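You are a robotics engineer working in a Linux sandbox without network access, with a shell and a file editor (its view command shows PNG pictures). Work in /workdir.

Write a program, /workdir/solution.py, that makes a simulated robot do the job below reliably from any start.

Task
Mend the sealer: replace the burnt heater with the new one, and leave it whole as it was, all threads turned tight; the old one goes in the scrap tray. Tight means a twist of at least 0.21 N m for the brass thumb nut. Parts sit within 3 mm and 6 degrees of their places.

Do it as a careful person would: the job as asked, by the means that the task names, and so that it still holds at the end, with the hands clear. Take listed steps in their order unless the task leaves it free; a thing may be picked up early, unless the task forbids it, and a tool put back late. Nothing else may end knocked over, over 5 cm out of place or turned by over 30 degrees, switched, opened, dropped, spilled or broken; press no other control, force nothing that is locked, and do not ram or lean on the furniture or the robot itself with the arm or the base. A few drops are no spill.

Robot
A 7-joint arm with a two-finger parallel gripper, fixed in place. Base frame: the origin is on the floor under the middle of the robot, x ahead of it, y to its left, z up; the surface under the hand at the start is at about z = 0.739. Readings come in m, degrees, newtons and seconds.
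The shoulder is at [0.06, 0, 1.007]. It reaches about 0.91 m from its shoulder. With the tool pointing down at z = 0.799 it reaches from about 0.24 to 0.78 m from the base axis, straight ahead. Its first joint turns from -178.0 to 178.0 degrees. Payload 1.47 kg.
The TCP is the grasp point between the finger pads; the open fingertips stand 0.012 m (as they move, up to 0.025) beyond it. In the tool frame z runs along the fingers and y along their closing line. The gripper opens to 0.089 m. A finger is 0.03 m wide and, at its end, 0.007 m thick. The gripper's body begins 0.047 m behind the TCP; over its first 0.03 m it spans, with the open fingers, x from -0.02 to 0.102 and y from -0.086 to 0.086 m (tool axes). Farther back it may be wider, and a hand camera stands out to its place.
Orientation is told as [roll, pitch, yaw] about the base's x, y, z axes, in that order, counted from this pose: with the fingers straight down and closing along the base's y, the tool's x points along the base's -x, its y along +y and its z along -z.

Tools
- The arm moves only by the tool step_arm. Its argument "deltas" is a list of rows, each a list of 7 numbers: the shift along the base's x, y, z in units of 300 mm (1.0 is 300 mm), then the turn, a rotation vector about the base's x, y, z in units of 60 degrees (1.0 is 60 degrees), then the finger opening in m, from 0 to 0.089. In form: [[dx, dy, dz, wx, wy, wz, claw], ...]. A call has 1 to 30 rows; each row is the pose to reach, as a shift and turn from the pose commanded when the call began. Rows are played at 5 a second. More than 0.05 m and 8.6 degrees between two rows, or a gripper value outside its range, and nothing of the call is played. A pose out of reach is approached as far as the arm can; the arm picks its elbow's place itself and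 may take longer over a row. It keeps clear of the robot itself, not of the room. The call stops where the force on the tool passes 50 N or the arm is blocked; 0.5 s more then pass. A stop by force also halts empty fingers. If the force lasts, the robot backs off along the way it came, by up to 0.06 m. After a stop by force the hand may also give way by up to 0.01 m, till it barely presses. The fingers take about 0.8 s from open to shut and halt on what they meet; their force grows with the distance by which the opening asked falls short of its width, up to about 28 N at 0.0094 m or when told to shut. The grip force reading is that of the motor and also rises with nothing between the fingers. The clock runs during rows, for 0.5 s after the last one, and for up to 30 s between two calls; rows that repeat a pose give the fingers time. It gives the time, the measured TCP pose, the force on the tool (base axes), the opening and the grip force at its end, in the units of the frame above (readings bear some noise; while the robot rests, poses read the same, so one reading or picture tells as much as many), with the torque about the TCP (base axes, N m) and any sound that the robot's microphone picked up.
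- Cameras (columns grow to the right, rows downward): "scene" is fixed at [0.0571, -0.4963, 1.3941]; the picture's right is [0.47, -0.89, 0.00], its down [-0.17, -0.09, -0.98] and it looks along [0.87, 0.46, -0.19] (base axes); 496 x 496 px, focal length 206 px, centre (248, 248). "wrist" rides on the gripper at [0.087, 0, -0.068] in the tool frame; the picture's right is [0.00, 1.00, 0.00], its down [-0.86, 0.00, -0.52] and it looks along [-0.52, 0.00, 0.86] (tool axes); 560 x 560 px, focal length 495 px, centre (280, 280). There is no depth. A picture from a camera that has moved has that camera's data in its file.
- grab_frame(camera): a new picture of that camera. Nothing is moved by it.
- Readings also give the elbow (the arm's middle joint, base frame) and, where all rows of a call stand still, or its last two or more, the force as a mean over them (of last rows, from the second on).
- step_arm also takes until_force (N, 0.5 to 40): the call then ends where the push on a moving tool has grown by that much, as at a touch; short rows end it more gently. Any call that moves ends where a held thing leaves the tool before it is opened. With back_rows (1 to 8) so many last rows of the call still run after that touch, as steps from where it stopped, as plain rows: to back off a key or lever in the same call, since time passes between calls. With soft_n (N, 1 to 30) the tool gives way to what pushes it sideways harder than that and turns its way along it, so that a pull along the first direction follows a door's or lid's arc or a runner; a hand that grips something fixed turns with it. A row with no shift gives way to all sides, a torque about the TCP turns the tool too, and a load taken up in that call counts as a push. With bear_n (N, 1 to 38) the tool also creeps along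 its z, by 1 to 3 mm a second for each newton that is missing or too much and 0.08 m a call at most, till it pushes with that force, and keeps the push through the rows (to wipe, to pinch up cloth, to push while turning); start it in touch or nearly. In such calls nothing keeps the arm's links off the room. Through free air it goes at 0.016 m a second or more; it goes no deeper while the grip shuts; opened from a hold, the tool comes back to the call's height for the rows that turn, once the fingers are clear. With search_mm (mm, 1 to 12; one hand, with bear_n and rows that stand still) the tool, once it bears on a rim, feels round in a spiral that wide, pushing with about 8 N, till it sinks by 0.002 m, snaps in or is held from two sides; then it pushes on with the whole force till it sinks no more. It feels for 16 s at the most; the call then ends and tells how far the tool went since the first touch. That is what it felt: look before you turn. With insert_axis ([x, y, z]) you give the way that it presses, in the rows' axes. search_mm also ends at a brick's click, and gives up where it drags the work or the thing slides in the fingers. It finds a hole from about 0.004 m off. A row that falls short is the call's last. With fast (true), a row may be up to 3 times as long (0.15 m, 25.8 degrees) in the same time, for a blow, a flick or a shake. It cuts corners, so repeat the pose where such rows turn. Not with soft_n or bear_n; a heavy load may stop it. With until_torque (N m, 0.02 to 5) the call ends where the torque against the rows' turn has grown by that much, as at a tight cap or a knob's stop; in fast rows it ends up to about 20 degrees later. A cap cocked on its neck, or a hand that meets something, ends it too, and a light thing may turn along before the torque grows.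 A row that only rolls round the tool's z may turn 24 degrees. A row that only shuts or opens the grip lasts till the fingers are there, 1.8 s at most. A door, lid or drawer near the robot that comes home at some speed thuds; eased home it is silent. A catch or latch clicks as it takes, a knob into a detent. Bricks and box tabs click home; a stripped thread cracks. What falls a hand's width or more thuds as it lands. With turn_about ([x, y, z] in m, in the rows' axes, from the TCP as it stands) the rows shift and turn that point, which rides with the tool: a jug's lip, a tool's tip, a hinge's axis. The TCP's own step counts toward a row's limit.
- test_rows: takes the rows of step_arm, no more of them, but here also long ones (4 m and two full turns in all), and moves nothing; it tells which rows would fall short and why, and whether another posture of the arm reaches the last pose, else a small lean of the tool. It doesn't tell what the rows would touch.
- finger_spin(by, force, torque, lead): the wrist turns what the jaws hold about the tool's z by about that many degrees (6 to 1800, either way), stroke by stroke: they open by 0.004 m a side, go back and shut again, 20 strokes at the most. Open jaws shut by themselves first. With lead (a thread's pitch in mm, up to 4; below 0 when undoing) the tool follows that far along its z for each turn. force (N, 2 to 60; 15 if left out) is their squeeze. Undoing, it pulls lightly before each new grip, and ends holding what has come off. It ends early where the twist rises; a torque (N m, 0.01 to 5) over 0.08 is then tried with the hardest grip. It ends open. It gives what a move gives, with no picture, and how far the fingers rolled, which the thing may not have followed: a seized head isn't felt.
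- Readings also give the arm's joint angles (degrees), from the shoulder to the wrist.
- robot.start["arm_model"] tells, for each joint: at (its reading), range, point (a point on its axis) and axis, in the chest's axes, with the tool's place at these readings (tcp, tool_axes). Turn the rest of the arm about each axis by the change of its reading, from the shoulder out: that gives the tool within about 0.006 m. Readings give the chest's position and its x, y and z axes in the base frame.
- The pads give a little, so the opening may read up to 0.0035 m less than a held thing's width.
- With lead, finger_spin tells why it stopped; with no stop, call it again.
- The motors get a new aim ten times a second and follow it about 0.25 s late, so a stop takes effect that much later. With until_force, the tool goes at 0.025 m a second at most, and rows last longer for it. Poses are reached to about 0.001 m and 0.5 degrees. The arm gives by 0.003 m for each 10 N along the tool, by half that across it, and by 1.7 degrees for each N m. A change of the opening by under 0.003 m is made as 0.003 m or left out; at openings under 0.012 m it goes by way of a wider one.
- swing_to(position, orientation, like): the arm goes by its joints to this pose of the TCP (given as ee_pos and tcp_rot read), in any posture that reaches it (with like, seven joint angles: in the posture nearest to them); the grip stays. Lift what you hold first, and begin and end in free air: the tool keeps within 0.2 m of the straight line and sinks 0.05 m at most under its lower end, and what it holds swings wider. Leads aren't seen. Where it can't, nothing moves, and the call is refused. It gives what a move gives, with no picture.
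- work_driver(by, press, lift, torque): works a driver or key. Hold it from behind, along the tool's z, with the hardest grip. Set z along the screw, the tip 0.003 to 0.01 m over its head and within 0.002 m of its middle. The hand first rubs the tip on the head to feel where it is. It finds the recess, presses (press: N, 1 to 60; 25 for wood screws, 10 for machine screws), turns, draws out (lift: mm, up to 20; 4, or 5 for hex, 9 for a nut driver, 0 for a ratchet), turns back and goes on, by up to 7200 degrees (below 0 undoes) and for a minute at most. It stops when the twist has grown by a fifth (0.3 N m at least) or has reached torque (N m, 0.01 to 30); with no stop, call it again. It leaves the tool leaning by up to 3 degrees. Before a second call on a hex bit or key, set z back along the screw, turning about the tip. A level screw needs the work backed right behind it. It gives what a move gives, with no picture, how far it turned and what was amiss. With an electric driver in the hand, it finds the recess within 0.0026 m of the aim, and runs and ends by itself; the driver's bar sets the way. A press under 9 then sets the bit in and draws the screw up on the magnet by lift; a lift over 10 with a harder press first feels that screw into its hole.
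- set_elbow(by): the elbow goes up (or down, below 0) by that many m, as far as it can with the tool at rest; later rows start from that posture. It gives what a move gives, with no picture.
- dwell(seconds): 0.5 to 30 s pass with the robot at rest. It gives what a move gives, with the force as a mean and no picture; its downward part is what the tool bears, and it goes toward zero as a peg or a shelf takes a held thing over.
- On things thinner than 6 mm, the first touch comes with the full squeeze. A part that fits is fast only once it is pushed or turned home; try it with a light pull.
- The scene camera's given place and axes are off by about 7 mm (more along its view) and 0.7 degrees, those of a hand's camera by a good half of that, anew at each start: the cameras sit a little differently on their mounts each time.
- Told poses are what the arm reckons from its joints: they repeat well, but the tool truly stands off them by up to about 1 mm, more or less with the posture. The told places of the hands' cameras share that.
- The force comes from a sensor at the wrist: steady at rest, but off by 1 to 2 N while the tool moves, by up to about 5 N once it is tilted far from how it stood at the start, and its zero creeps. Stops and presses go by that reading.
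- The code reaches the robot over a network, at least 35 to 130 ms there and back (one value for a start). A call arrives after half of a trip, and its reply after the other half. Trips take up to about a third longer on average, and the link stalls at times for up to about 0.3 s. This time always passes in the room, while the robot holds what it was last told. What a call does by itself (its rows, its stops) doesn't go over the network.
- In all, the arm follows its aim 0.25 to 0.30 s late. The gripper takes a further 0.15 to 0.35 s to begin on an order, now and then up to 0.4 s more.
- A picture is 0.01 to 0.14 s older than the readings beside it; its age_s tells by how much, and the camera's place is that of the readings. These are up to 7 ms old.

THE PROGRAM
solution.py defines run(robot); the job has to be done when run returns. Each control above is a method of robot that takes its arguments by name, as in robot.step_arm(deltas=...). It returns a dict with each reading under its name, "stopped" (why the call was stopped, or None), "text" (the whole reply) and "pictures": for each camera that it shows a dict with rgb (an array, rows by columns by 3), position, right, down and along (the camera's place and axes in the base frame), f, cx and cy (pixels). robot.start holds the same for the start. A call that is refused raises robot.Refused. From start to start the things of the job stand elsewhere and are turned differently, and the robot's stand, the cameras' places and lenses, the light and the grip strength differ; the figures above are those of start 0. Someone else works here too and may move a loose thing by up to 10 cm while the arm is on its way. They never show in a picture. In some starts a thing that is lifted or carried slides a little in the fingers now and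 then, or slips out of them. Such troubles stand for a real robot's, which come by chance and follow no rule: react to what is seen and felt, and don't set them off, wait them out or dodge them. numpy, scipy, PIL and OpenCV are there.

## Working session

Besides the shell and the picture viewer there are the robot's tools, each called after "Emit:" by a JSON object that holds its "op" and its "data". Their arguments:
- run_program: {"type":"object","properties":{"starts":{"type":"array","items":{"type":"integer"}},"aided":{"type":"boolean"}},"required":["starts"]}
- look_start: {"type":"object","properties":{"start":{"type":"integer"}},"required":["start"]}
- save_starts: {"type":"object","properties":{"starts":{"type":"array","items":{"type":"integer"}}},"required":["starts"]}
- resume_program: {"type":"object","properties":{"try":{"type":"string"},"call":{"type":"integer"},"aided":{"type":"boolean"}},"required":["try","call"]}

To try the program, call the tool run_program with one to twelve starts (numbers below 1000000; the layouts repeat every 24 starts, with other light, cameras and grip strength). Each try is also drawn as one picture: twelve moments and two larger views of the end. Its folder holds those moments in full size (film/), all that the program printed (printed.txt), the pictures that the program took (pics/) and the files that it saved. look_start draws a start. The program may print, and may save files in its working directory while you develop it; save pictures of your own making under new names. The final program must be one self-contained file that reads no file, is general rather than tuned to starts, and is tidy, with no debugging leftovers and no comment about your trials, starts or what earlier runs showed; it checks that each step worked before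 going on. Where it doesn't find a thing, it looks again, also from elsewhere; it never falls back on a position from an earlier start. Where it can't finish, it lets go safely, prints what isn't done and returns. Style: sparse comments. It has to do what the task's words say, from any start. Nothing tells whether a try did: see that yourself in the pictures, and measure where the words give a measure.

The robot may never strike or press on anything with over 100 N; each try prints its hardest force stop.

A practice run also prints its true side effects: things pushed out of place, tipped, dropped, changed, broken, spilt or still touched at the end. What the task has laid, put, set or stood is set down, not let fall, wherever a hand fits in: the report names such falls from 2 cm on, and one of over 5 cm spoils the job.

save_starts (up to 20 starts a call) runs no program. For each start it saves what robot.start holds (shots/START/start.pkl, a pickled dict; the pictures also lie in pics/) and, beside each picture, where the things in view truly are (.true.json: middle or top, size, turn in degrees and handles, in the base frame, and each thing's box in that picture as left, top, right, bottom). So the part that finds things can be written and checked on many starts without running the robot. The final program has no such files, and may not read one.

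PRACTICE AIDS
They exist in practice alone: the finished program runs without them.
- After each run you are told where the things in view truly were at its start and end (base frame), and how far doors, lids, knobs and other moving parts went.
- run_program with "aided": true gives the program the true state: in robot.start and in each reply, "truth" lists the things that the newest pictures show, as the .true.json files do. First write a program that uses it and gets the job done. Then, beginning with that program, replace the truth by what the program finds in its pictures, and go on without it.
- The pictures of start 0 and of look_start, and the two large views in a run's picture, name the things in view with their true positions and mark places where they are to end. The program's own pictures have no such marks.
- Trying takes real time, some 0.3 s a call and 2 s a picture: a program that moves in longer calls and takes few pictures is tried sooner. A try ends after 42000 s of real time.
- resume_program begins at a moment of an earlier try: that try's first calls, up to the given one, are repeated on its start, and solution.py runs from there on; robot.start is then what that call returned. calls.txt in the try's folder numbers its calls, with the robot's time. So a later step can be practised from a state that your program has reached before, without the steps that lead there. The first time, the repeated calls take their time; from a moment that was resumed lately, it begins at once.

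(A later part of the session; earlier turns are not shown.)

Emit:
{"op": "run_program", "data": {"starts": [237,238,239,240,241,242,243,244,245,246,247,248], "aided": false}}

```text
start 237: the program ran to its end; ended at 988 s after 532 calls; force stops 0; side effects: none; picture: runs/069_start237/film.png
truly, at the start (base frame, m): insulating washer middle [0.653, 0.232, 0.779], turned -52.0 degrees; insulating washer middle [0.696, 0.178, 0.779], turned -52.0 degrees; heater middle [0.567, 0.117, 0.745], turned 160.0 degrees; heater middle [0.696, 0.178, 0.795], turned -52.0 degrees; knurled fin wheel middle [0.653, 0.232, 0.82], turned -52.0 degrees; knurled fin wheel middle [0.696, 0.178, 0.82], turned -52.0 degrees; bronze wheel collar middle [0.653, 0.232, 0.839], turned -52.0 degrees; bronze wheel collar middle [0.696, 0.178, 0.839], turned -52.0 degrees; bearing bridge middle [0.675, 0.205, 0.851], turned -52.0 degrees; brass thumb nut middle [0.613, 0.284, 0.864], turned -52.0 degrees; brass thumb nut middle [0.737, 0.127, 0.864], turned -52.0 degrees; burnt heater middle [0.653, 0.232, 0.795], turned -52.0 degrees; scrap tray top [0.6, 0.605, 0.738], turned -52.0 degrees
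truly, at the end (base frame, m): knurled fin wheel middle [0.654, 0.232, 0.82], turned -51.0 degrees; knurled fin wheel middle [0.696, 0.178, 0.82], turned -52.0 degrees; bearing bridge middle [0.675, 0.205, 0.851], turned -52.0 degrees; brass thumb nut middle [0.613, 0.284, 0.864], turned -29.0 degrees; brass thumb nut middle [0.737, 0.127, 0.864], turned -33.0 degrees; burnt heater middle [0.596, 0.603, 0.749], turned 48.0 degrees; scrap tray top [0.6, 0.605, 0.738], turned -52.0 degrees
The sealer is mended.

start 238: the program ran to its end; ended at 1251 s after 601 calls; force stops 0; side effects: none; picture: runs/069_start238/film.png
truly, at the start (base frame, m): heater middle [0.326, -0.532, 0.744], turned 154.0 degrees; knurled fin wheel middle [0.467, -0.525, 0.819], turned -122.0 degrees; knurled fin wheel middle [0.43, -0.584, 0.819], turned -122.0 degrees; bearing bridge middle [0.448, -0.555, 0.85], turned -122.0 degrees; brass thumb nut middle [0.501, -0.47, 0.863], turned -122.0 degrees; brass thumb nut middle [0.396, -0.64, 0.863], turned -122.0 degrees; scrap tray top [0.799, -0.348, 0.737], turned -122.0 degrees
truly, at the end (base frame, m): knurled fin wheel middle [0.466, -0.525, 0.819], turned -122.0 degrees; knurled fin wheel middle [0.43, -0.584, 0.819], turned -122.0 degrees; bearing bridge middle [0.448, -0.555, 0.85], turned -122.0 degrees; brass thumb nut middle [0.501, -0.47, 0.863], turned 33.0 degrees; brass thumb nut middle [0.396, -0.64, 0.863], turned -55.0 degrees; burnt heater middle [0.803, -0.353, 0.748], turned -71.0 degrees; scrap tray top [0.801, -0.35, 0.737], turned -121.0 degrees
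Trying again: a move was stopped (stopped in row 8: the held thing left the tool; the commanded pose is now the measured one)
Trying again: a move was stopped (stopped in row 13: the held thing left the tool; the commanded pose is now the measured one)
The sealer is mended.

start 239: the program ran to its end; ended at 967 s after 527 calls; force stops 0; side effects: none; picture: runs/069_start239/film.png
truly, at the start (base frame, m): insulating washer middle [0.624, 0.236, 0.784], turned -58.0 degrees; insulating washer middle [0.661, 0.177, 0.784], turned -58.0 degrees; heater middle [0.53, 0.397, 0.75], turned -115.0 degrees; heater middle [0.661, 0.177, 0.8], turned -58.0 degrees; knurled fin wheel middle [0.624, 0.236, 0.825], turned -58.0 degrees; knurled fin wheel middle [0.661, 0.177, 0.825], turned -58.0 degrees; bronze wheel collar middle [0.624, 0.236, 0.844], turned -58.0 degrees; bronze wheel collar middle [0.661, 0.177, 0.844], turned -58.0 degrees; bearing bridge middle [0.643, 0.206, 0.856], turned -58.0 degrees; brass thumb nut middle [0.589, 0.291, 0.869], turned -58.0 degrees; brass thumb nut middle [0.696, 0.122, 0.869], turned -58.0 degrees; burnt heater middle [0.624, 0.236, 0.8], turned -58.0 degrees; scrap tray top [0.612, 0.612, 0.743], turned -58.0 degrees
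truly, at the end (base frame, m): knurled fin wheel middle [0.624, 0.236, 0.825], turned -58.0 degrees; knurled fin wheel middle [0.661, 0.177, 0.825], turned -58.0 degrees; bearing bridge middle [0.643, 0.207, 0.856], turned -58.0 degrees; brass thumb nut middle [0.589, 0.291, 0.869], turned -40.0 degrees; brass thumb nut middle [0.696, 0.122, 0.869], turned -36.0 degrees; burnt heater middle [0.611, 0.612, 0.754], turned 27.0 degrees; scrap tray top [0.612, 0.612, 0.743], turned -58.0 degrees
The sealer is mended.

start 240: the program ran to its end; ended at 1037 s after 544 calls; force stops 0; side effects: none; picture: runs/069_start240/film.png
truly, at the start (base frame, m): insulating washer middle [0.682, -0.063, 0.786], turned -77.0 degrees; insulating washer middle [0.698, -0.13, 0.786], turned -77.0 degrees; heater middle [0.714, 0.131, 0.752], turned -47.0 degrees; heater middle [0.698, -0.13, 0.802], turned -77.0 degrees; knurled fin wheel middle [0.682, -0.063, 0.827], turned -77.0 degrees; knurled fin wheel middle [0.698, -0.13, 0.827], turned -77.0 degrees; bronze wheel collar middle [0.682, -0.063, 0.846], turned -77.0 degrees; bronze wheel collar middle [0.698, -0.13, 0.846], turned -77.0 degrees; bearing bridge middle [0.69, -0.096, 0.858], turned -77.0 degrees; brass thumb nut middle [0.667, 0.001, 0.871], turned -77.0 degrees; brass thumb nut middle [0.713, -0.194, 0.871], turned -77.0 degrees; burnt heater middle [0.682, -0.063, 0.802], turned -77.0 degrees; scrap tray top [0.793, 0.298, 0.745], turned -77.0 degrees
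truly, at the end (base frame, m): knurled fin wheel middle [0.682, -0.063, 0.827], turned -77.0 degrees; knurled fin wheel middle [0.698, -0.13, 0.827], turned -77.0 degrees; bearing bridge middle [0.691, -0.097, 0.858], turned -77.0 degrees; brass thumb nut middle [0.667, 0.001, 0.871], turned -58.0 degrees; burnt heater middle [0.793, 0.298, 0.756], turned 3.0 degrees; scrap tray top [0.793, 0.298, 0.745], turned -77.0 degrees
Trying again: the wheel was not gripped
The sealer is mended.

start 241: the program ran to its end; ended at 1016 s after 542 calls; force stops 0; side effects: none; picture: runs/069_start241/film.png
truly, at the start (base frame, m): heater middle [0.537, -0.164, 0.757], turned -85.0 degrees; knurled fin wheel middle [0.654, -0.172, 0.832], turned -86.0 degrees; knurled fin wheel middle [0.658, -0.241, 0.832], turned -86.0 degrees; bearing bridge middle [0.656, -0.207, 0.863], turned -86.0 degrees; brass thumb nut middle [0.65, -0.107, 0.876], turned -86.0 degrees; scrap tray top [0.824, 0.164, 0.75], turned -86.0 degrees
truly, at the end (base frame, m): knurled fin wheel middle [0.654, -0.172, 0.832], turned -86.0 degrees; knurled fin wheel middle [0.658, -0.241, 0.832], turned -86.0 degrees; bearing bridge middle [0.656, -0.207, 0.863], turned -86.0 degrees; brass thumb nut middle [0.65, -0.107, 0.876], turned -65.0 degrees; burnt heater middle [0.819, 0.163, 0.761], turned 21.0 degrees; scrap tray top [0.824, 0.164, 0.75], turned -86.0 degrees
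Trying again: the collar was not gripped
The sealer is mended.

start 242: the program ran to its end; ended at 1001 s after 535 calls; force stops 0; side effects: none; picture: runs/069_start242/film.png
truly, at the start (base frame, m): insulating washer middle [0.592, 0.368, 0.794], turned -41.0 degrees; insulating washer middle [0.644, 0.323, 0.794], turned -41.0 degrees; heater middle [0.297, 0.494, 0.76], turned -172.0 degrees; heater middle [0.644, 0.323, 0.81], turned -41.0 degrees; knurled fin wheel middle [0.592, 0.368, 0.834], turned -41.0 degrees; knurled fin wheel middle [0.644, 0.323, 0.834], turned -41.0 degrees; bronze wheel collar middle [0.592, 0.368, 0.854], turned -41.0 degrees; bronze wheel collar middle [0.644, 0.323, 0.854], turned -41.0 degrees; bearing bridge middle [0.618, 0.346, 0.866], turned -41.0 degrees; brass thumb nut middle [0.542, 0.411, 0.878], turned -41.0 degrees; brass thumb nut middle [0.694, 0.281, 0.878], turned -41.0 degrees; burnt heater middle [0.592, 0.368, 0.81], turned -41.0 degrees; scrap tray top [0.469, 0.725, 0.753], turned -41.0 degrees
truly, at the end (base frame, m): knurled fin wheel middle [0.592, 0.368, 0.834], turned -41.0 degrees; knurled fin wheel middle [0.644, 0.323, 0.834], turned -41.0 degrees; bearing bridge middle [0.618, 0.346, 0.866], turned -41.0 degrees; brass thumb nut middle [0.542, 0.411, 0.878], turned -20.0 degrees; brass thumb nut middle [0.694, 0.281, 0.878], turned -18.0 degrees; burnt heater middle [0.466, 0.721, 0.764], turned 64.0 degrees; scrap tray top [0.469, 0.725, 0.753], turned -41.0 degrees
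The sealer is mended.

start 243: the program ran to its end; ended at 1042 s after 572 calls; force stops 0; side effects: none; picture: runs/069_start243/film.png
truly, at the start (base frame, m): insulating washer middle [0.671, -0.126, 0.784], turned -89.0 degrees; insulating washer middle [0.672, -0.195, 0.784], turned -89.0 degrees; heater middle [0.607, 0.042, 0.75], turned 150.0 degrees; heater middle [0.672, -0.194, 0.8], turned -89.0 degrees; knurled fin wheel middle [0.671, -0.126, 0.825], turned -89.0 degrees; knurled fin wheel middle [0.672, -0.195, 0.825], turned -89.0 degrees; bronze wheel collar middle [0.671, -0.126, 0.844], turned -89.0 degrees; bronze wheel collar middle [0.672, -0.195, 0.844], turned -89.0 degrees; bearing bridge middle [0.671, -0.16, 0.856], turned -89.0 degrees; brass thumb nut middle [0.67, -0.06, 0.869], turned -89.0 degrees; brass thumb nut middle [0.672, -0.26, 0.869], turned -89.0 degrees; burnt heater middle [0.671, -0.125, 0.8], turned -89.0 degrees; scrap tray top [0.858, 0.202, 0.743], turned -89.0 degrees
truly, at the end (base frame, m): knurled fin wheel middle [0.671, -0.125, 0.825], turned -89.0 degrees; knurled fin wheel middle [0.672, -0.195, 0.825], turned -89.0 degrees; bearing bridge middle [0.672, -0.16, 0.856], turned -90.0 degrees; brass thumb nut middle [0.67, -0.06, 0.869], turned -64.0 degrees; brass thumb nut middle [0.672, -0.26, 0.869], turned -68.0 degrees; burnt heater middle [0.857, 0.202, 0.754], turned 0.0 degrees; scrap tray top [0.858, 0.202, 0.743], turned -89.0 degrees
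Trying again: the bridge slid in the fingers
Trying again: a move was stopped (stopped in row 3: the held thing left the tool; the commanded pose is now the measured one)
Trying again: the left thumb nut was not gripped
The sealer is mended.

start 244: the program ran to its end; ended at 972 s after 529 calls; force stops 0; side effects: none; picture: runs/069_start244/film.png
truly, at the start (base frame, m): insulating washer middle [0.646, -0.144, 0.788], turned -86.0 degrees; insulating washer middle [0.651, -0.213, 0.788], turned -86.0 degrees; heater middle [0.515, 0.101, 0.754], turned 56.0 degrees; heater middle [0.651, -0.213, 0.804], turned -86.0 degrees; knurled fin wheel middle [0.646, -0.144, 0.829], turned -86.0 degrees; knurled fin wheel middle [0.651, -0.213, 0.829], turned -86.0 degrees; bearing bridge middle [0.648, -0.179, 0.86], turned -86.0 degrees; brass thumb nut middle [0.641, -0.079, 0.873], turned -86.0 degrees; brass thumb nut middle [0.656, -0.278, 0.873], turned -86.0 degrees; burnt heater middle [0.646, -0.144, 0.804], turned -86.0 degrees; scrap tray top [0.81, 0.195, 0.747], turned -86.0 degrees
truly, at the end (base frame, m): knurled fin wheel middle [0.645, -0.144, 0.829], turned -86.0 degrees; knurled fin wheel middle [0.651, -0.213, 0.829], turned -86.0 degrees; bearing bridge middle [0.648, -0.178, 0.86], turned -85.0 degrees; brass thumb nut middle [0.641, -0.079, 0.873], turned -60.0 degrees; brass thumb nut middle [0.656, -0.278, 0.873], turned -68.0 degrees; burnt heater middle [0.812, 0.195, 0.758], turned 4.0 degrees; scrap tray top [0.81, 0.195, 0.747], turned -86.0 degrees
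The sealer is mended.

start 245: the program ran to its end; ended at 1289 s after 628 calls; force stops 0; side effects: none; picture: runs/069_start245/film.png
truly, at the start (base frame, m): insulating washer middle [0.669, 0.274, 0.775], turned -45.0 degrees; heater middle [0.563, 0.244, 0.741], turned -91.0 degrees; knurled fin wheel middle [0.669, 0.274, 0.816], turned -45.0 degrees; knurled fin wheel middle [0.718, 0.226, 0.816], turned -45.0 degrees; bearing bridge middle [0.694, 0.25, 0.847], turned -45.0 degrees; brass thumb nut middle [0.622, 0.32, 0.86], turned -45.0 degrees; brass thumb nut middle [0.765, 0.18, 0.86], turned -45.0 degrees; burnt heater middle [0.669, 0.274, 0.791], turned -45.0 degrees; scrap tray top [0.497, 0.41, 0.734], turned -170.0 degrees
truly, at the end (base frame, m): knurled fin wheel middle [0.669, 0.274, 0.816], turned -44.0 degrees; knurled fin wheel middle [0.718, 0.226, 0.816], turned -45.0 degrees; bearing bridge middle [0.694, 0.25, 0.847], turned -45.0 degrees; brass thumb nut middle [0.622, 0.32, 0.86], turned -21.0 degrees; brass thumb nut middle [0.765, 0.18, 0.86], turned 21.0 degrees; burnt heater middle [0.498, 0.407, 0.745], turned -47.0 degrees; scrap tray top [0.497, 0.41, 0.734], turned -170.0 degrees
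Trying again: the burnt heater slid in the fingers
Trying again: the burnt heater slid in the fingers
Trying again: a move was stopped (stopped in row 3: the held thing left the tool; the commanded pose is now the measured one)
Trying again: the bridge slid in the fingers
The sealer is mended.

start 246: the program ran to its end; ended at 975 s after 531 calls; force stops 0; side effects: none; picture: runs/069_start246/film.png
truly, at the start (base frame, m): insulating washer middle [0.65, -0.224, 0.791], turned -91.0 degrees; insulating washer middle [0.649, -0.293, 0.791], turned -91.0 degrees; heater middle [0.712, -0.06, 0.757], turned -22.0 degrees; heater middle [0.649, -0.293, 0.807], turned -91.0 degrees; knurled fin wheel middle [0.65, -0.224, 0.832], turned -91.0 degrees; knurled fin wheel middle [0.649, -0.293, 0.832], turned -91.0 degrees; bronze wheel collar middle [0.65, -0.224, 0.851], turned -91.0 degrees; bronze wheel collar middle [0.649, -0.293, 0.851], turned -91.0 degrees; bearing bridge middle [0.649, -0.258, 0.863], turned -91.0 degrees; brass thumb nut middle [0.651, -0.158, 0.876], turned -91.0 degrees; brass thumb nut middle [0.648, -0.358, 0.876], turned -91.0 degrees; burnt heater middle [0.65, -0.224, 0.807], turned -91.0 degrees; scrap tray top [0.844, 0.099, 0.75], turned -91.0 degrees
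truly, at the end (base frame, m): insulating washer middle [0.65, -0.224, 0.791], turned -91.0 degrees; insulating washer middle [0.649, -0.293, 0.791], turned -91.0 degrees; knurled fin wheel middle [0.65, -0.224, 0.832], turned -90.0 degrees; knurled fin wheel middle [0.649, -0.293, 0.832], turned -91.0 degrees; bearing bridge middle [0.65, -0.259, 0.863], turned -91.0 degrees; brass thumb nut middle [0.651, -0.158, 0.876], turned -71.0 degrees; brass thumb nut middle [0.648, -0.358, 0.876], turned -74.0 degrees; burnt heater middle [0.844, 0.099, 0.761], turned -36.0 degrees; scrap tray top [0.844, 0.099, 0.75], turned -91.0 degrees
The sealer is mended.

start 247: the program ran to its end; ended at 1138 s after 537 calls; force stops 0; side effects: none; picture: runs/069_start247/film.png
truly, at the start (base frame, m): insulating washer middle [0.629, -0.311, 0.79], turned -99.0 degrees; insulating washer middle [0.618, -0.379, 0.79], turned -99.0 degrees; heater middle [0.666, -0.046, 0.756], turned -3.0 degrees; knurled fin wheel middle [0.629, -0.311, 0.83], turned -99.0 degrees; knurled fin wheel middle [0.618, -0.379, 0.83], turned -99.0 degrees; bronze wheel collar middle [0.629, -0.311, 0.85], turned -99.0 degrees; bearing bridge middle [0.623, -0.345, 0.862], turned -99.0 degrees; brass thumb nut middle [0.639, -0.247, 0.874], turned -99.0 degrees; brass thumb nut middle [0.608, -0.444, 0.874], turned -99.0 degrees; burnt heater middle [0.629, -0.311, 0.806], turned -99.0 degrees; scrap tray top [0.866, -0.019, 0.749], turned -99.0 degrees
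truly, at the end (base frame, m): insulating washer middle [0.628, -0.311, 0.79], turned -99.0 degrees; insulating washer middle [0.618, -0.379, 0.79], turned -99.0 degrees; knurled fin wheel middle [0.629, -0.311, 0.83], turned -99.0 degrees; knurled fin wheel middle [0.618, -0.379, 0.83], turned -99.0 degrees; bearing bridge middle [0.623, -0.345, 0.862], turned -99.0 degrees; brass thumb nut middle [0.639, -0.247, 0.874], turned -77.0 degrees; brass thumb nut middle [0.608, -0.444, 0.874], turned -46.0 degrees; burnt heater middle [0.867, -0.018, 0.76], turned 1.0 degrees; scrap tray top [0.866, -0.019, 0.749], turned -99.0 degrees
The sealer is mended.

start 248: the program ran to its end; ended at 1012 s after 532 calls; force stops 0; side effects: none; picture: runs/069_start248/film.png
truly, at the start (base frame, m): heater middle [0.238, -0.472, 0.746], turned 96.0 degrees; knurled fin wheel middle [0.264, -0.597, 0.82], turned -143.0 degrees; knurled fin wheel middle [0.209, -0.639, 0.82], turned -143.0 degrees; bearing bridge middle [0.236, -0.618, 0.852], turned -143.0 degrees; brass thumb nut middle [0.316, -0.557, 0.864], turned -143.0 degrees; brass thumb nut middle [0.157, -0.679, 0.864], turned -143.0 degrees; scrap tray top [0.638, -0.551, 0.739], turned -143.0 degrees
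truly, at the end (base frame, m): knurled fin wheel middle [0.264, -0.597, 0.82], turned -142.0 degrees; knurled fin wheel middle [0.209, -0.639, 0.82], turned -143.0 degrees; bearing bridge middle [0.237, -0.618, 0.852], turned -143.0 degrees; brass thumb nut middle [0.316, -0.557, 0.864], turned -119.0 degrees; brass thumb nut middle [0.157, -0.679, 0.864], turned -127.0 degrees; burnt heater middle [0.638, -0.551, 0.75], turned -63.0 degrees; scrap tray top [0.638, -0.551, 0.739], turned -143.0 degrees
The sealer is mended.
```

```bash
cd /workdir && cp solution.py final_069.py
```

```text
(no output)
```

Emit:
{"op": "run_program", "data": {"starts": [249,250,251,252,253,254,255,256,257,258,259,260], "aided": false}}

```text
start 249: the program ran to its end; ended at 1180 s after 581 calls; force stops 0; side effects: none; picture: runs/070_start249/film.png
truly, at the start (base frame, m): insulating washer middle [0.452, -0.517, 0.794], turned -125.0 degrees; insulating washer middle [0.412, -0.573, 0.794], turned -125.0 degrees; heater middle [0.543, -0.339, 0.76], turned -94.0 degrees; heater middle [0.412, -0.573, 0.81], turned -125.0 degrees; knurled fin wheel middle [0.452, -0.517, 0.834], turned -125.0 degrees; knurled fin wheel middle [0.412, -0.573, 0.834], turned -125.0 degrees; bronze wheel collar middle [0.452, -0.517, 0.854], turned -125.0 degrees; bronze wheel collar middle [0.412, -0.573, 0.854], turned -125.0 degrees; bearing bridge middle [0.432, -0.545, 0.866], turned -125.0 degrees; brass thumb nut middle [0.49, -0.464, 0.878], turned -125.0 degrees; brass thumb nut middle [0.374, -0.627, 0.878], turned -125.0 degrees; burnt heater middle [0.452, -0.517, 0.81], turned -125.0 degrees; scrap tray top [0.795, -0.361, 0.753], turned -125.0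 degrees
truly, at the end (base frame, m): knurled fin wheel middle [0.452, -0.517, 0.834], turned -125.0 degrees; knurled fin wheel middle [0.412, -0.573, 0.834], turned -125.0 degrees; bearing bridge middle [0.432, -0.545, 0.866], turned -125.0 degrees; brass thumb nut middle [0.49, -0.464, 0.878], turned -105.0 degrees; brass thumb nut middle [0.374, -0.627, 0.878], turned -110.0 degrees; burnt heater middle [0.795, -0.361, 0.764], turned -35.0 degrees; scrap tray top [0.795, -0.361, 0.753], turned -125.0 degrees
The sealer is mended.

start 250: the program ran to its end; ended at 1043 s after 540 calls; force stops 0; side effects: none; picture: runs/070_start250/film.png
truly, at the start (base frame, m): insulating washer middle [0.661, 0.167, 0.789], turned -58.0 degrees; insulating washer middle [0.698, 0.109, 0.789], turned -58.0 degrees; heater middle [0.553, 0.339, 0.755], turned 62.0 degrees; heater middle [0.698, 0.109, 0.805], turned -58.0 degrees; knurled fin wheel middle [0.661, 0.167, 0.83], turned -58.0 degrees; knurled fin wheel middle [0.698, 0.109, 0.83], turned -58.0 degrees; bronze wheel collar middle [0.661, 0.167, 0.849], turned -58.0 degrees; bronze wheel collar middle [0.698, 0.109, 0.849], turned -58.0 degrees; bearing bridge middle [0.679, 0.138, 0.861], turned -58.0 degrees; brass thumb nut middle [0.626, 0.222, 0.874], turned -58.0 degrees; brass thumb nut middle [0.733, 0.053, 0.874], turned -58.0 degrees; burnt heater middle [0.661, 0.167, 0.805], turned -58.0 degrees; scrap tray top [0.647, 0.544, 0.748], turned -58.0 degrees
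truly, at the end (base frame, m): knurled fin wheel middle [0.661, 0.167, 0.83], turned -58.0 degrees; knurled fin wheel middle [0.698, 0.109, 0.83], turned -58.0 degrees; bearing bridge middle [0.68, 0.137, 0.861], turned -58.0 degrees; brass thumb nut middle [0.626, 0.222, 0.874], turned -35.0 degrees; brass thumb nut middle [0.733, 0.053, 0.874], turned -39.0 degrees; burnt heater middle [0.646, 0.543, 0.759], turned 33.0 degrees; scrap tray top [0.647, 0.544, 0.748], turned -58.0 degrees
Trying again: the wheel was not gripped
The sealer is mended.

start 251: the program ran to its end; ended at 1043 s after 554 calls; force stops 0; side effects: none; picture: runs/070_start251/film.png
truly, at the start (base frame, m): insulating washer middle [0.551, 0.387, 0.787], turned -42.0 degrees; insulating washer middle [0.602, 0.341, 0.787], turned -42.0 degrees; heater middle [0.537, 0.222, 0.753], turned 35.0 degrees; heater middle [0.602, 0.341, 0.803], turned -42.0 degrees; knurled fin wheel middle [0.551, 0.387, 0.828], turned -42.0 degrees; knurled fin wheel middle [0.602, 0.341, 0.828], turned -42.0 degrees; bronze wheel collar middle [0.551, 0.387, 0.847], turned -42.0 degrees; bronze wheel collar middle [0.602, 0.341, 0.847], turned -42.0 degrees; bearing bridge middle [0.577, 0.364, 0.859], turned -42.0 degrees; brass thumb nut middle [0.503, 0.431, 0.872], turned -42.0 degrees; brass thumb nut middle [0.651, 0.297, 0.872], turned -42.0 degrees; burnt heater middle [0.551, 0.387, 0.803], turned -42.0 degrees; scrap tray top [0.36, 0.497, 0.746], turned -100.0 degrees
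truly, at the end (base frame, m): knurled fin wheel middle [0.551, 0.387, 0.828], turned -42.0 degrees; knurled fin wheel middle [0.602, 0.341, 0.828], turned -42.0 degrees; bearing bridge middle [0.577, 0.365, 0.859], turned -42.0 degrees; brass thumb nut middle [0.503, 0.431, 0.872], turned -27.0 degrees; brass thumb nut middle [0.651, 0.297, 0.872], turned -20.0 degrees; burnt heater middle [0.364, 0.496, 0.757], turned -43.0 degrees; scrap tray top [0.36, 0.497, 0.746], turned -100.0 degrees
Trying again: the burnt heater slid in the fingers
Trying again: the bridge slid in the fingers
The sealer is mended.

start 252: the program ran to its end; ended at 1188 s after 598 calls; force stops 0; side effects: none; picture: runs/070_start252/film.png
truly, at the start (base frame, m): insulating washer middle [0.33, -0.62, 0.788], turned -140.0 degrees; insulating washer middle [0.278, -0.665, 0.788], turned -140.0 degrees; heater middle [0.181, -0.582, 0.754], turned 84.0 degrees; heater middle [0.278, -0.665, 0.804], turned -140.0 degrees; knurled fin wheel middle [0.33, -0.62, 0.829], turned -140.0 degrees; knurled fin wheel middle [0.278, -0.665, 0.829], turned -140.0 degrees; bronze wheel collar middle [0.33, -0.62, 0.848], turned -140.0 degrees; bronze wheel collar middle [0.278, -0.665, 0.848], turned -140.0 degrees; bearing bridge middle [0.304, -0.642, 0.86], turned -140.0 degrees; brass thumb nut middle [0.38, -0.578, 0.873], turned -140.0 degrees; brass thumb nut middle [0.228, -0.707, 0.873], turned -140.0 degrees; burnt heater middle [0.331, -0.62, 0.804], turned -140.0 degrees; scrap tray top [0.702, -0.555, 0.747], turned -140.0 degrees
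truly, at the end (base frame, m): knurled fin wheel middle [0.331, -0.62, 0.829], turned -140.0 degrees; knurled fin wheel middle [0.278, -0.665, 0.829], turned -140.0 degrees; bearing bridge middle [0.304, -0.643, 0.86], turned -140.0 degrees; brass thumb nut middle [0.38, -0.578, 0.873], turned -120.0 degrees; brass thumb nut middle [0.228, -0.707, 0.873], turned -147.0 degrees; burnt heater middle [0.702, -0.555, 0.758], turned -40.0 degrees; scrap tray top [0.702, -0.555, 0.747], turned -140.0 degrees
Trying again: the bridge was not gripped
The sealer is mended.

start 253: the program ran to its end; ended at 972 s after 523 calls; force stops 0; side effects: none; picture: runs/070_start253/film.png
truly, at the start (base frame, m): insulating washer middle [0.516, -0.467, 0.779], turned -133.0 degrees; insulating washer middle [0.469, -0.517, 0.779], turned -133.0 degrees; heater middle [0.552, -0.607, 0.745], turned -42.0 degrees; heater middle [0.469, -0.517, 0.795], turned -133.0 degrees; knurled fin wheel middle [0.516, -0.467, 0.82], turned -133.0 degrees; knurled fin wheel middle [0.469, -0.517, 0.82], turned -133.0 degrees; bronze wheel collar middle [0.516, -0.467, 0.839], turned -133.0 degrees; bronze wheel collar middle [0.469, -0.517, 0.839], turned -133.0 degrees; bearing bridge middle [0.492, -0.492, 0.851], turned -133.0 degrees; brass thumb nut middle [0.561, -0.42, 0.864], turned -133.0 degrees; brass thumb nut middle [0.424, -0.565, 0.864], turned -133.0 degrees; burnt heater middle [0.516, -0.467, 0.795], turned -133.0 degrees; scrap tray top [0.669, -0.256, 0.738], turned -33.0 degrees
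truly, at the end (base frame, m): knurled fin wheel middle [0.516, -0.467, 0.82], turned -133.0 degrees; knurled fin wheel middle [0.469, -0.517, 0.82], turned -133.0 degrees; bearing bridge middle [0.492, -0.492, 0.851], turned -133.0 degrees; brass thumb nut middle [0.561, -0.42, 0.864], turned -141.0 degrees; brass thumb nut middle [0.424, -0.565, 0.864], turned -132.0 degrees; burnt heater middle [0.666, -0.26, 0.749], turned -133.0 degrees; scrap tray top [0.669, -0.256, 0.738], turned -33.0 degrees
Trying again: the bridge did not come off
The sealer is mended.

start 254: the program ran to its end; ended at 1179 s after 574 calls; force stops 0; side effects: none; picture: runs/070_start254/film.png
truly, at the start (base frame, m): insulating washer middle [0.713, 0.122, 0.785], turned -55.0 degrees; insulating washer middle [0.753, 0.065, 0.785], turned -55.0 degrees; heater middle [0.635, -0.001, 0.751], turned 98.0 degrees; heater middle [0.753, 0.065, 0.801], turned -55.0 degrees; knurled fin wheel middle [0.713, 0.122, 0.825], turned -55.0 degrees; knurled fin wheel middle [0.753, 0.065, 0.825], turned -55.0 degrees; bronze wheel collar middle [0.713, 0.122, 0.845], turned -55.0 degrees; bronze wheel collar middle [0.753, 0.065, 0.845], turned -55.0 degrees; bearing bridge middle [0.733, 0.093, 0.857], turned -55.0 degrees; brass thumb nut middle [0.676, 0.175, 0.869], turned -55.0 degrees; brass thumb nut middle [0.79, 0.011, 0.869], turned -55.0 degrees; burnt heater middle [0.713, 0.122, 0.801], turned -55.0 degrees; scrap tray top [0.551, 0.288, 0.744], turned 83.0 degrees
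truly, at the end (base frame, m): knurled fin wheel middle [0.713, 0.122, 0.825], turned -55.0 degrees; knurled fin wheel middle [0.753, 0.065, 0.825], turned -55.0 degrees; bearing bridge middle [0.733, 0.093, 0.857], turned -55.0 degrees; brass thumb nut middle [0.676, 0.175, 0.869], turned -35.0 degrees; brass thumb nut middle [0.79, 0.011, 0.869], turned -72.0 degrees; burnt heater middle [0.55, 0.287, 0.755], turned -37.0 degrees; scrap tray top [0.551, 0.288, 0.744], turned 83.0 degrees
The sealer is mended.

start 255: the program ran to its end; ended at 931 s after 511 calls; force stops 0; side effects: none; picture: runs/070_start255/film.png
truly, at the start (base frame, m): insulating washer middle [0.524, 0.448, 0.787], turned -33.0 degrees; insulating washer middle [0.582, 0.411, 0.787], turned -33.0 degrees; heater middle [0.434, 0.369, 0.753], turned -116.0 degrees; heater middle [0.582, 0.411, 0.803], turned -33.0 degrees; knurled fin wheel middle [0.524, 0.448, 0.827], turned -33.0 degrees; knurled fin wheel middle [0.582, 0.411, 0.827], turned -33.0 degrees; bronze wheel collar middle [0.524, 0.448, 0.847], turned -33.0 degrees; bronze wheel collar middle [0.582, 0.411, 0.847], turned -33.0 degrees; bearing bridge middle [0.553, 0.43, 0.859], turned -33.0 degrees; brass thumb nut middle [0.468, 0.483, 0.871], turned -33.0 degrees; brass thumb nut middle [0.637, 0.376, 0.871], turned -33.0 degrees; burnt heater middle [0.523, 0.448, 0.803], turned -33.0 degrees; scrap tray top [0.355, 0.613, 0.746], turned -125.0 degrees
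truly, at the end (base frame, m): knurled fin wheel middle [0.523, 0.448, 0.827], turned -32.0 degrees; knurled fin wheel middle [0.582, 0.411, 0.827], turned -33.0 degrees; bearing bridge middle [0.553, 0.429, 0.859], turned -32.0 degrees; brass thumb nut middle [0.468, 0.483, 0.871], turned -13.0 degrees; brass thumb nut middle [0.637, 0.376, 0.871], turned -14.0 degrees; burnt heater middle [0.355, 0.613, 0.757], turned -35.0 degrees; scrap tray top [0.355, 0.613, 0.746], turned -125.0 degrees
The sealer is mended.

start 256: the program ran to its end; ended at 969 s after 520 calls; force stops 0; side effects: none; picture: runs/070_start256/film.png
truly, at the start (base frame, m): insulating washer middle [0.615, -0.292, 0.792], turned -104.0 degrees; insulating washer middle [0.598, -0.359, 0.792], turned -104.0 degrees; heater middle [0.708, -0.35, 0.758], turned -10.0 degrees; heater middle [0.598, -0.358, 0.808], turned -104.0 degrees; knurled fin wheel middle [0.615, -0.292, 0.832], turned -104.0 degrees; knurled fin wheel middle [0.598, -0.359, 0.832], turned -104.0 degrees; bronze wheel collar middle [0.615, -0.292, 0.852], turned -104.0 degrees; bronze wheel collar middle [0.598, -0.359, 0.852], turned -104.0 degrees; bearing bridge middle [0.606, -0.325, 0.864], turned -104.0 degrees; brass thumb nut middle [0.631, -0.228, 0.876], turned -104.0 degrees; brass thumb nut middle [0.582, -0.422, 0.876], turned -104.0 degrees; burnt heater middle [0.615, -0.292, 0.808], turned -104.0 degrees; scrap tray top [0.88, -0.024, 0.751], turned -104.0 degrees
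truly, at the end (base frame, m): knurled fin wheel middle [0.615, -0.292, 0.832], turned -104.0 degrees; knurled fin wheel middle [0.598, -0.359, 0.832], turned -104.0 degrees; bearing bridge middle [0.606, -0.326, 0.864], turned -104.0 degrees; brass thumb nut middle [0.631, -0.228, 0.876], turned -86.0 degrees; brass thumb nut middle [0.582, -0.422, 0.876], turned -83.0 degrees; burnt heater middle [0.879, -0.024, 0.762], turned -15.0 degrees; scrap tray top [0.88, -0.024, 0.751], turned -104.0 degrees
The sealer is mended.

start 257: the program ran to its end; ended at 999 s after 531 calls; force stops 0; side effects: none; picture: runs/070_start257/film.png
truly, at the start (base frame, m): insulating washer middle [0.61, 0.349, 0.775], turned -48.0 degrees; insulating washer middle [0.656, 0.297, 0.775], turned -48.0 degrees; heater middle [0.439, 0.273, 0.741], turned 148.0 degrees; heater middle [0.656, 0.298, 0.791], turned -48.0 degrees; knurled fin wheel middle [0.61, 0.349, 0.816], turned -48.0 degrees; knurled fin wheel middle [0.656, 0.297, 0.816], turned -48.0 degrees; bronze wheel collar middle [0.61, 0.349, 0.835], turned -48.0 degrees; bearing bridge middle [0.633, 0.323, 0.847], turned -48.0 degrees; brass thumb nut middle [0.567, 0.398, 0.86], turned -48.0 degrees; brass thumb nut middle [0.7, 0.249, 0.86], turned -48.0 degrees; burnt heater middle [0.61, 0.349, 0.791], turned -48.0 degrees; scrap tray top [0.534, 0.718, 0.734], turned -48.0 degrees
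truly, at the end (base frame, m): knurled fin wheel middle [0.61, 0.349, 0.816], turned -48.0 degrees; knurled fin wheel middle [0.656, 0.297, 0.816], turned -48.0 degrees; bearing bridge middle [0.634, 0.323, 0.847], turned -48.0 degrees; brass thumb nut middle [0.567, 0.398, 0.86], turned -33.0 degrees; brass thumb nut middle [0.7, 0.249, 0.86], turned -28.0 degrees; burnt heater middle [0.534, 0.717, 0.745], turned 7.0 degrees; scrap tray top [0.534, 0.718, 0.734], turned -48.0 degrees
The sealer is mended.

start 258: the program ran to its end; ended at 1039 s after 532 calls; force stops 0; side effects: none; picture: runs/070_start258/film.png
truly, at the start (base frame, m): insulating washer middle [0.662, 0.183, 0.787], turned -54.0 degrees; insulating washer middle [0.702, 0.126, 0.787], turned -54.0 degrees; heater middle [0.548, 0.123, 0.753], turned -74.0 degrees; heater middle [0.702, 0.127, 0.803], turned -54.0 degrees; knurled fin wheel middle [0.662, 0.183, 0.828], turned -54.0 degrees; knurled fin wheel middle [0.702, 0.126, 0.828], turned -54.0 degrees; bronze wheel collar middle [0.662, 0.183, 0.847], turned -54.0 degrees; bronze wheel collar middle [0.702, 0.126, 0.847], turned -54.0 degrees; bearing bridge middle [0.682, 0.155, 0.859], turned -54.0 degrees; brass thumb nut middle [0.624, 0.236, 0.872], turned -54.0 degrees; brass thumb nut middle [0.741, 0.073, 0.872], turned -54.0 degrees; burnt heater middle [0.662, 0.183, 0.803], turned -54.0 degrees; scrap tray top [0.627, 0.558, 0.746], turned -54.0 degrees
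truly, at the end (base frame, m): knurled fin wheel middle [0.662, 0.183, 0.828], turned -54.0 degrees; knurled fin wheel middle [0.702, 0.126, 0.828], turned -54.0 degrees; bearing bridge middle [0.683, 0.154, 0.859], turned -54.0 degrees; brass thumb nut middle [0.624, 0.236, 0.872], turned -35.0 degrees; brass thumb nut middle [0.741, 0.073, 0.872], turned -35.0 degrees; burnt heater middle [0.627, 0.558, 0.757], turned 56.0 degrees; scrap tray top [0.627, 0.558, 0.746], turned -54.0 degrees
The sealer is mended.

start 259: the program ran to its end; ended at 1025 s after 530 calls; force stops 0; side effects: none; picture: runs/070_start259/film.png
truly, at the start (base frame, m): insulating washer middle [0.669, -0.16, 0.793], turned -82.0 degrees; insulating washer middle [0.678, -0.228, 0.793], turned -82.0 degrees; heater middle [0.498, -0.149, 0.759], turned 40.0 degrees; heater middle [0.678, -0.228, 0.809], turned -82.0 degrees; knurled fin wheel middle [0.669, -0.16, 0.834], turned -82.0 degrees; knurled fin wheel middle [0.678, -0.228, 0.834], turned -82.0 degrees; bronze wheel collar middle [0.669, -0.16, 0.853], turned -82.0 degrees; bronze wheel collar middle [0.678, -0.228, 0.853], turned -82.0 degrees; bearing bridge middle [0.673, -0.194, 0.865], turned -82.0 degrees; brass thumb nut middle [0.66, -0.095, 0.878], turned -82.0 degrees; brass thumb nut middle [0.687, -0.293, 0.878], turned -82.0 degrees; burnt heater middle [0.669, -0.16, 0.809], turned -82.0 degrees; scrap tray top [0.812, 0.188, 0.752], turned -82.0 degrees
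truly, at the end (base frame, m): insulating washer middle [0.678, -0.228, 0.793], turned -82.0 degrees; heater middle [0.669, -0.16, 0.809], turned 40.0 degrees; heater middle [0.678, -0.228, 0.809], turned -82.0 degrees; knurled fin wheel middle [0.669, -0.16, 0.834], turned -83.0 degrees; knurled fin wheel middle [0.678, -0.228, 0.834], turned -82.0 degrees; bearing bridge middle [0.674, -0.195, 0.865], turned -82.0 degrees; brass thumb nut middle [0.66, -0.095, 0.878], turned -62.0 degrees; brass thumb nut middle [0.687, -0.293, 0.878], turned -98.0 degrees; burnt heater middle [0.812, 0.189, 0.763], turned -2.0 degrees; scrap tray top [0.812, 0.188, 0.752], turned -82.0 degrees
The sealer is mended.

start 260: the program ran to its end; ended at 1016 s after 536 calls; force stops 0; side effects: none; picture: runs/070_start260/film.png
truly, at the start (base frame, m): insulating washer middle [0.624, 0.277, 0.782], turned -50.0 degrees; insulating washer middle [0.669, 0.224, 0.782], turned -50.0 degrees; heater middle [0.474, 0.42, 0.748], turned -54.0 degrees; heater middle [0.669, 0.224, 0.798], turned -50.0 degrees; knurled fin wheel middle [0.624, 0.277, 0.823], turned -50.0 degrees; knurled fin wheel middle [0.669, 0.224, 0.823], turned -50.0 degrees; bronze wheel collar middle [0.624, 0.277, 0.842], turned -50.0 degrees; bronze wheel collar middle [0.669, 0.224, 0.842], turned -50.0 degrees; bearing bridge middle [0.646, 0.25, 0.854], turned -50.0 degrees; brass thumb nut middle [0.581, 0.327, 0.867], turned -50.0 degrees; brass thumb nut middle [0.711, 0.174, 0.867], turned -50.0 degrees; burnt heater middle [0.624, 0.277, 0.798], turned -50.0 degrees; scrap tray top [0.557, 0.648, 0.741], turned -50.0 degrees
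truly, at the end (base frame, m): knurled fin wheel middle [0.624, 0.277, 0.823], turned -50.0 degrees; knurled fin wheel middle [0.669, 0.224, 0.823], turned -50.0 degrees; bearing bridge middle [0.646, 0.25, 0.854], turned -49.0 degrees; brass thumb nut middle [0.581, 0.327, 0.867], turned -30.0 degrees; brass thumb nut middle [0.711, 0.174, 0.867], turned -30.0 degrees; burnt heater middle [0.557, 0.648, 0.752], turned 40.0 degrees; scrap tray top [0.557, 0.648, 0.741], turned -50.0 degrees
The sealer is mended.
```

```bash
cd /workdir; cmp solution.py final_069.py && cmp solution.py runs/070_start260/solution.py && echo same; grep -n -E "pickle|open\(|truth|_log" solution.py; echo out: $(grep -l "left the tool" runs/069*/printed.txt runs/070*/printed.txt | wc -l) slid: $(grep -l "slid in" runs/069*/printed.txt runs/070*/printed.txt | wc -l) either: $(grep -l -E "slid in|left the tool" runs/069*/printed.txt runs/070*/printed.txt | wc -l) missed: $(grep -l -E "not gripped|did not come off" runs/069*/printed.txt runs/070*/printed.txt | wc -l); python3 - <<'E'
import glob
from PIL import Image,ImageDraw
W=Image.new('RGB',(8*196,6*140))
for i,d in enumerate(sorted(glob.glob('runs/069*')+glob.glob('runs/070*'))):
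    for k,f in enumerate(sorted(glob.glob(d+'/pics/*_wrist.png'))[-2:]):
        m=Image.open(f).convert('RGB').crop((0,50,560,450)).resize((196,140),Image.LANCZOS); ImageDraw.Draw(m).text((2,2),d[-3:],fill=(0,255,0))
        n=2*i+k; W.paste(m,((n%8)*196,(n//8)*140))
W.save('pics/end070.png')
E
```

```text
same
out: 3 slid: 3 either: 4 missed: 6
```

View /workdir/pics/end070.png

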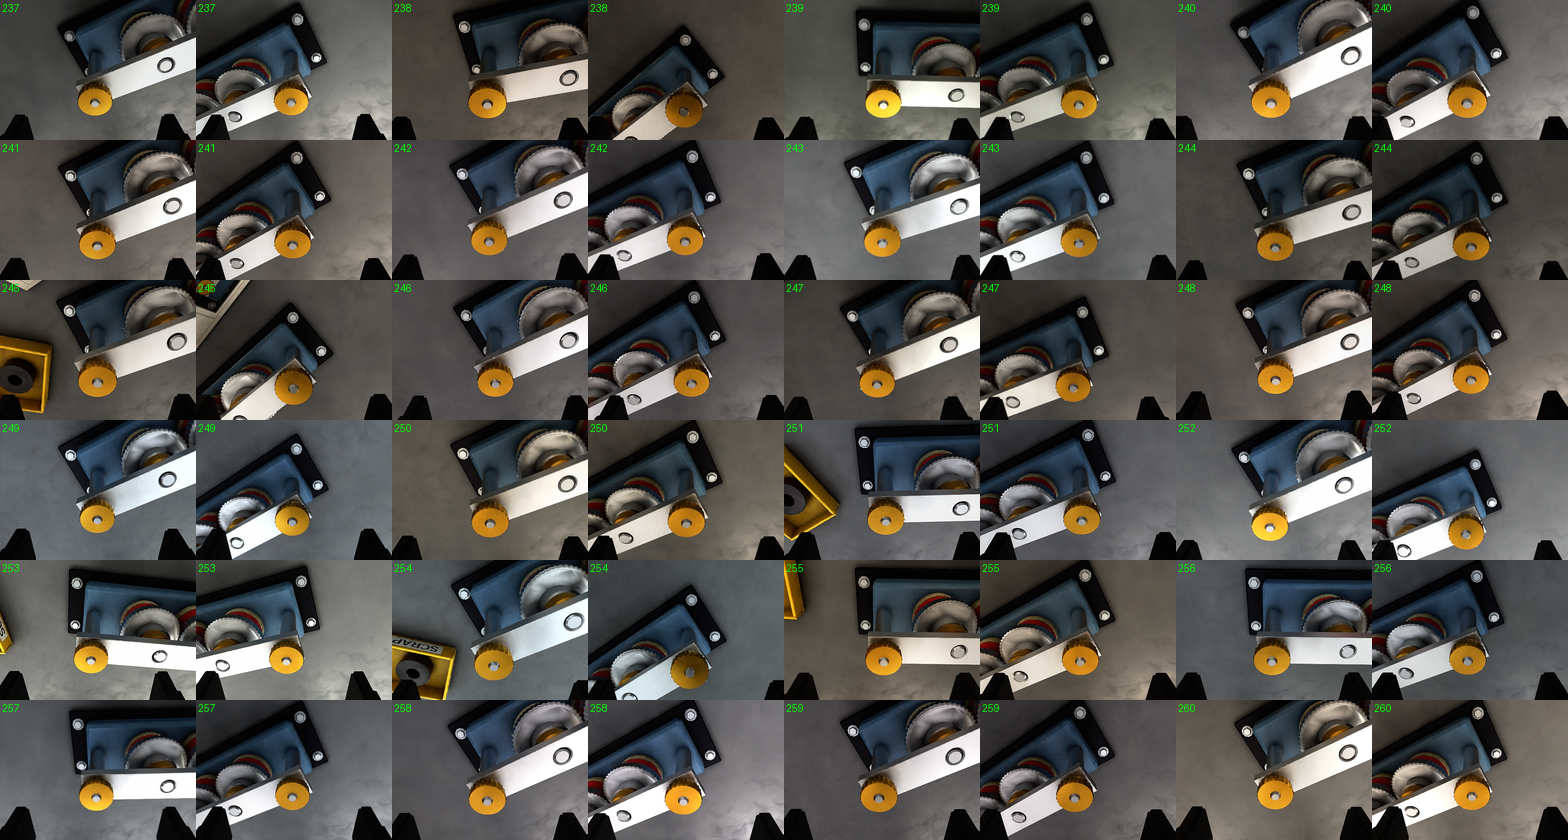

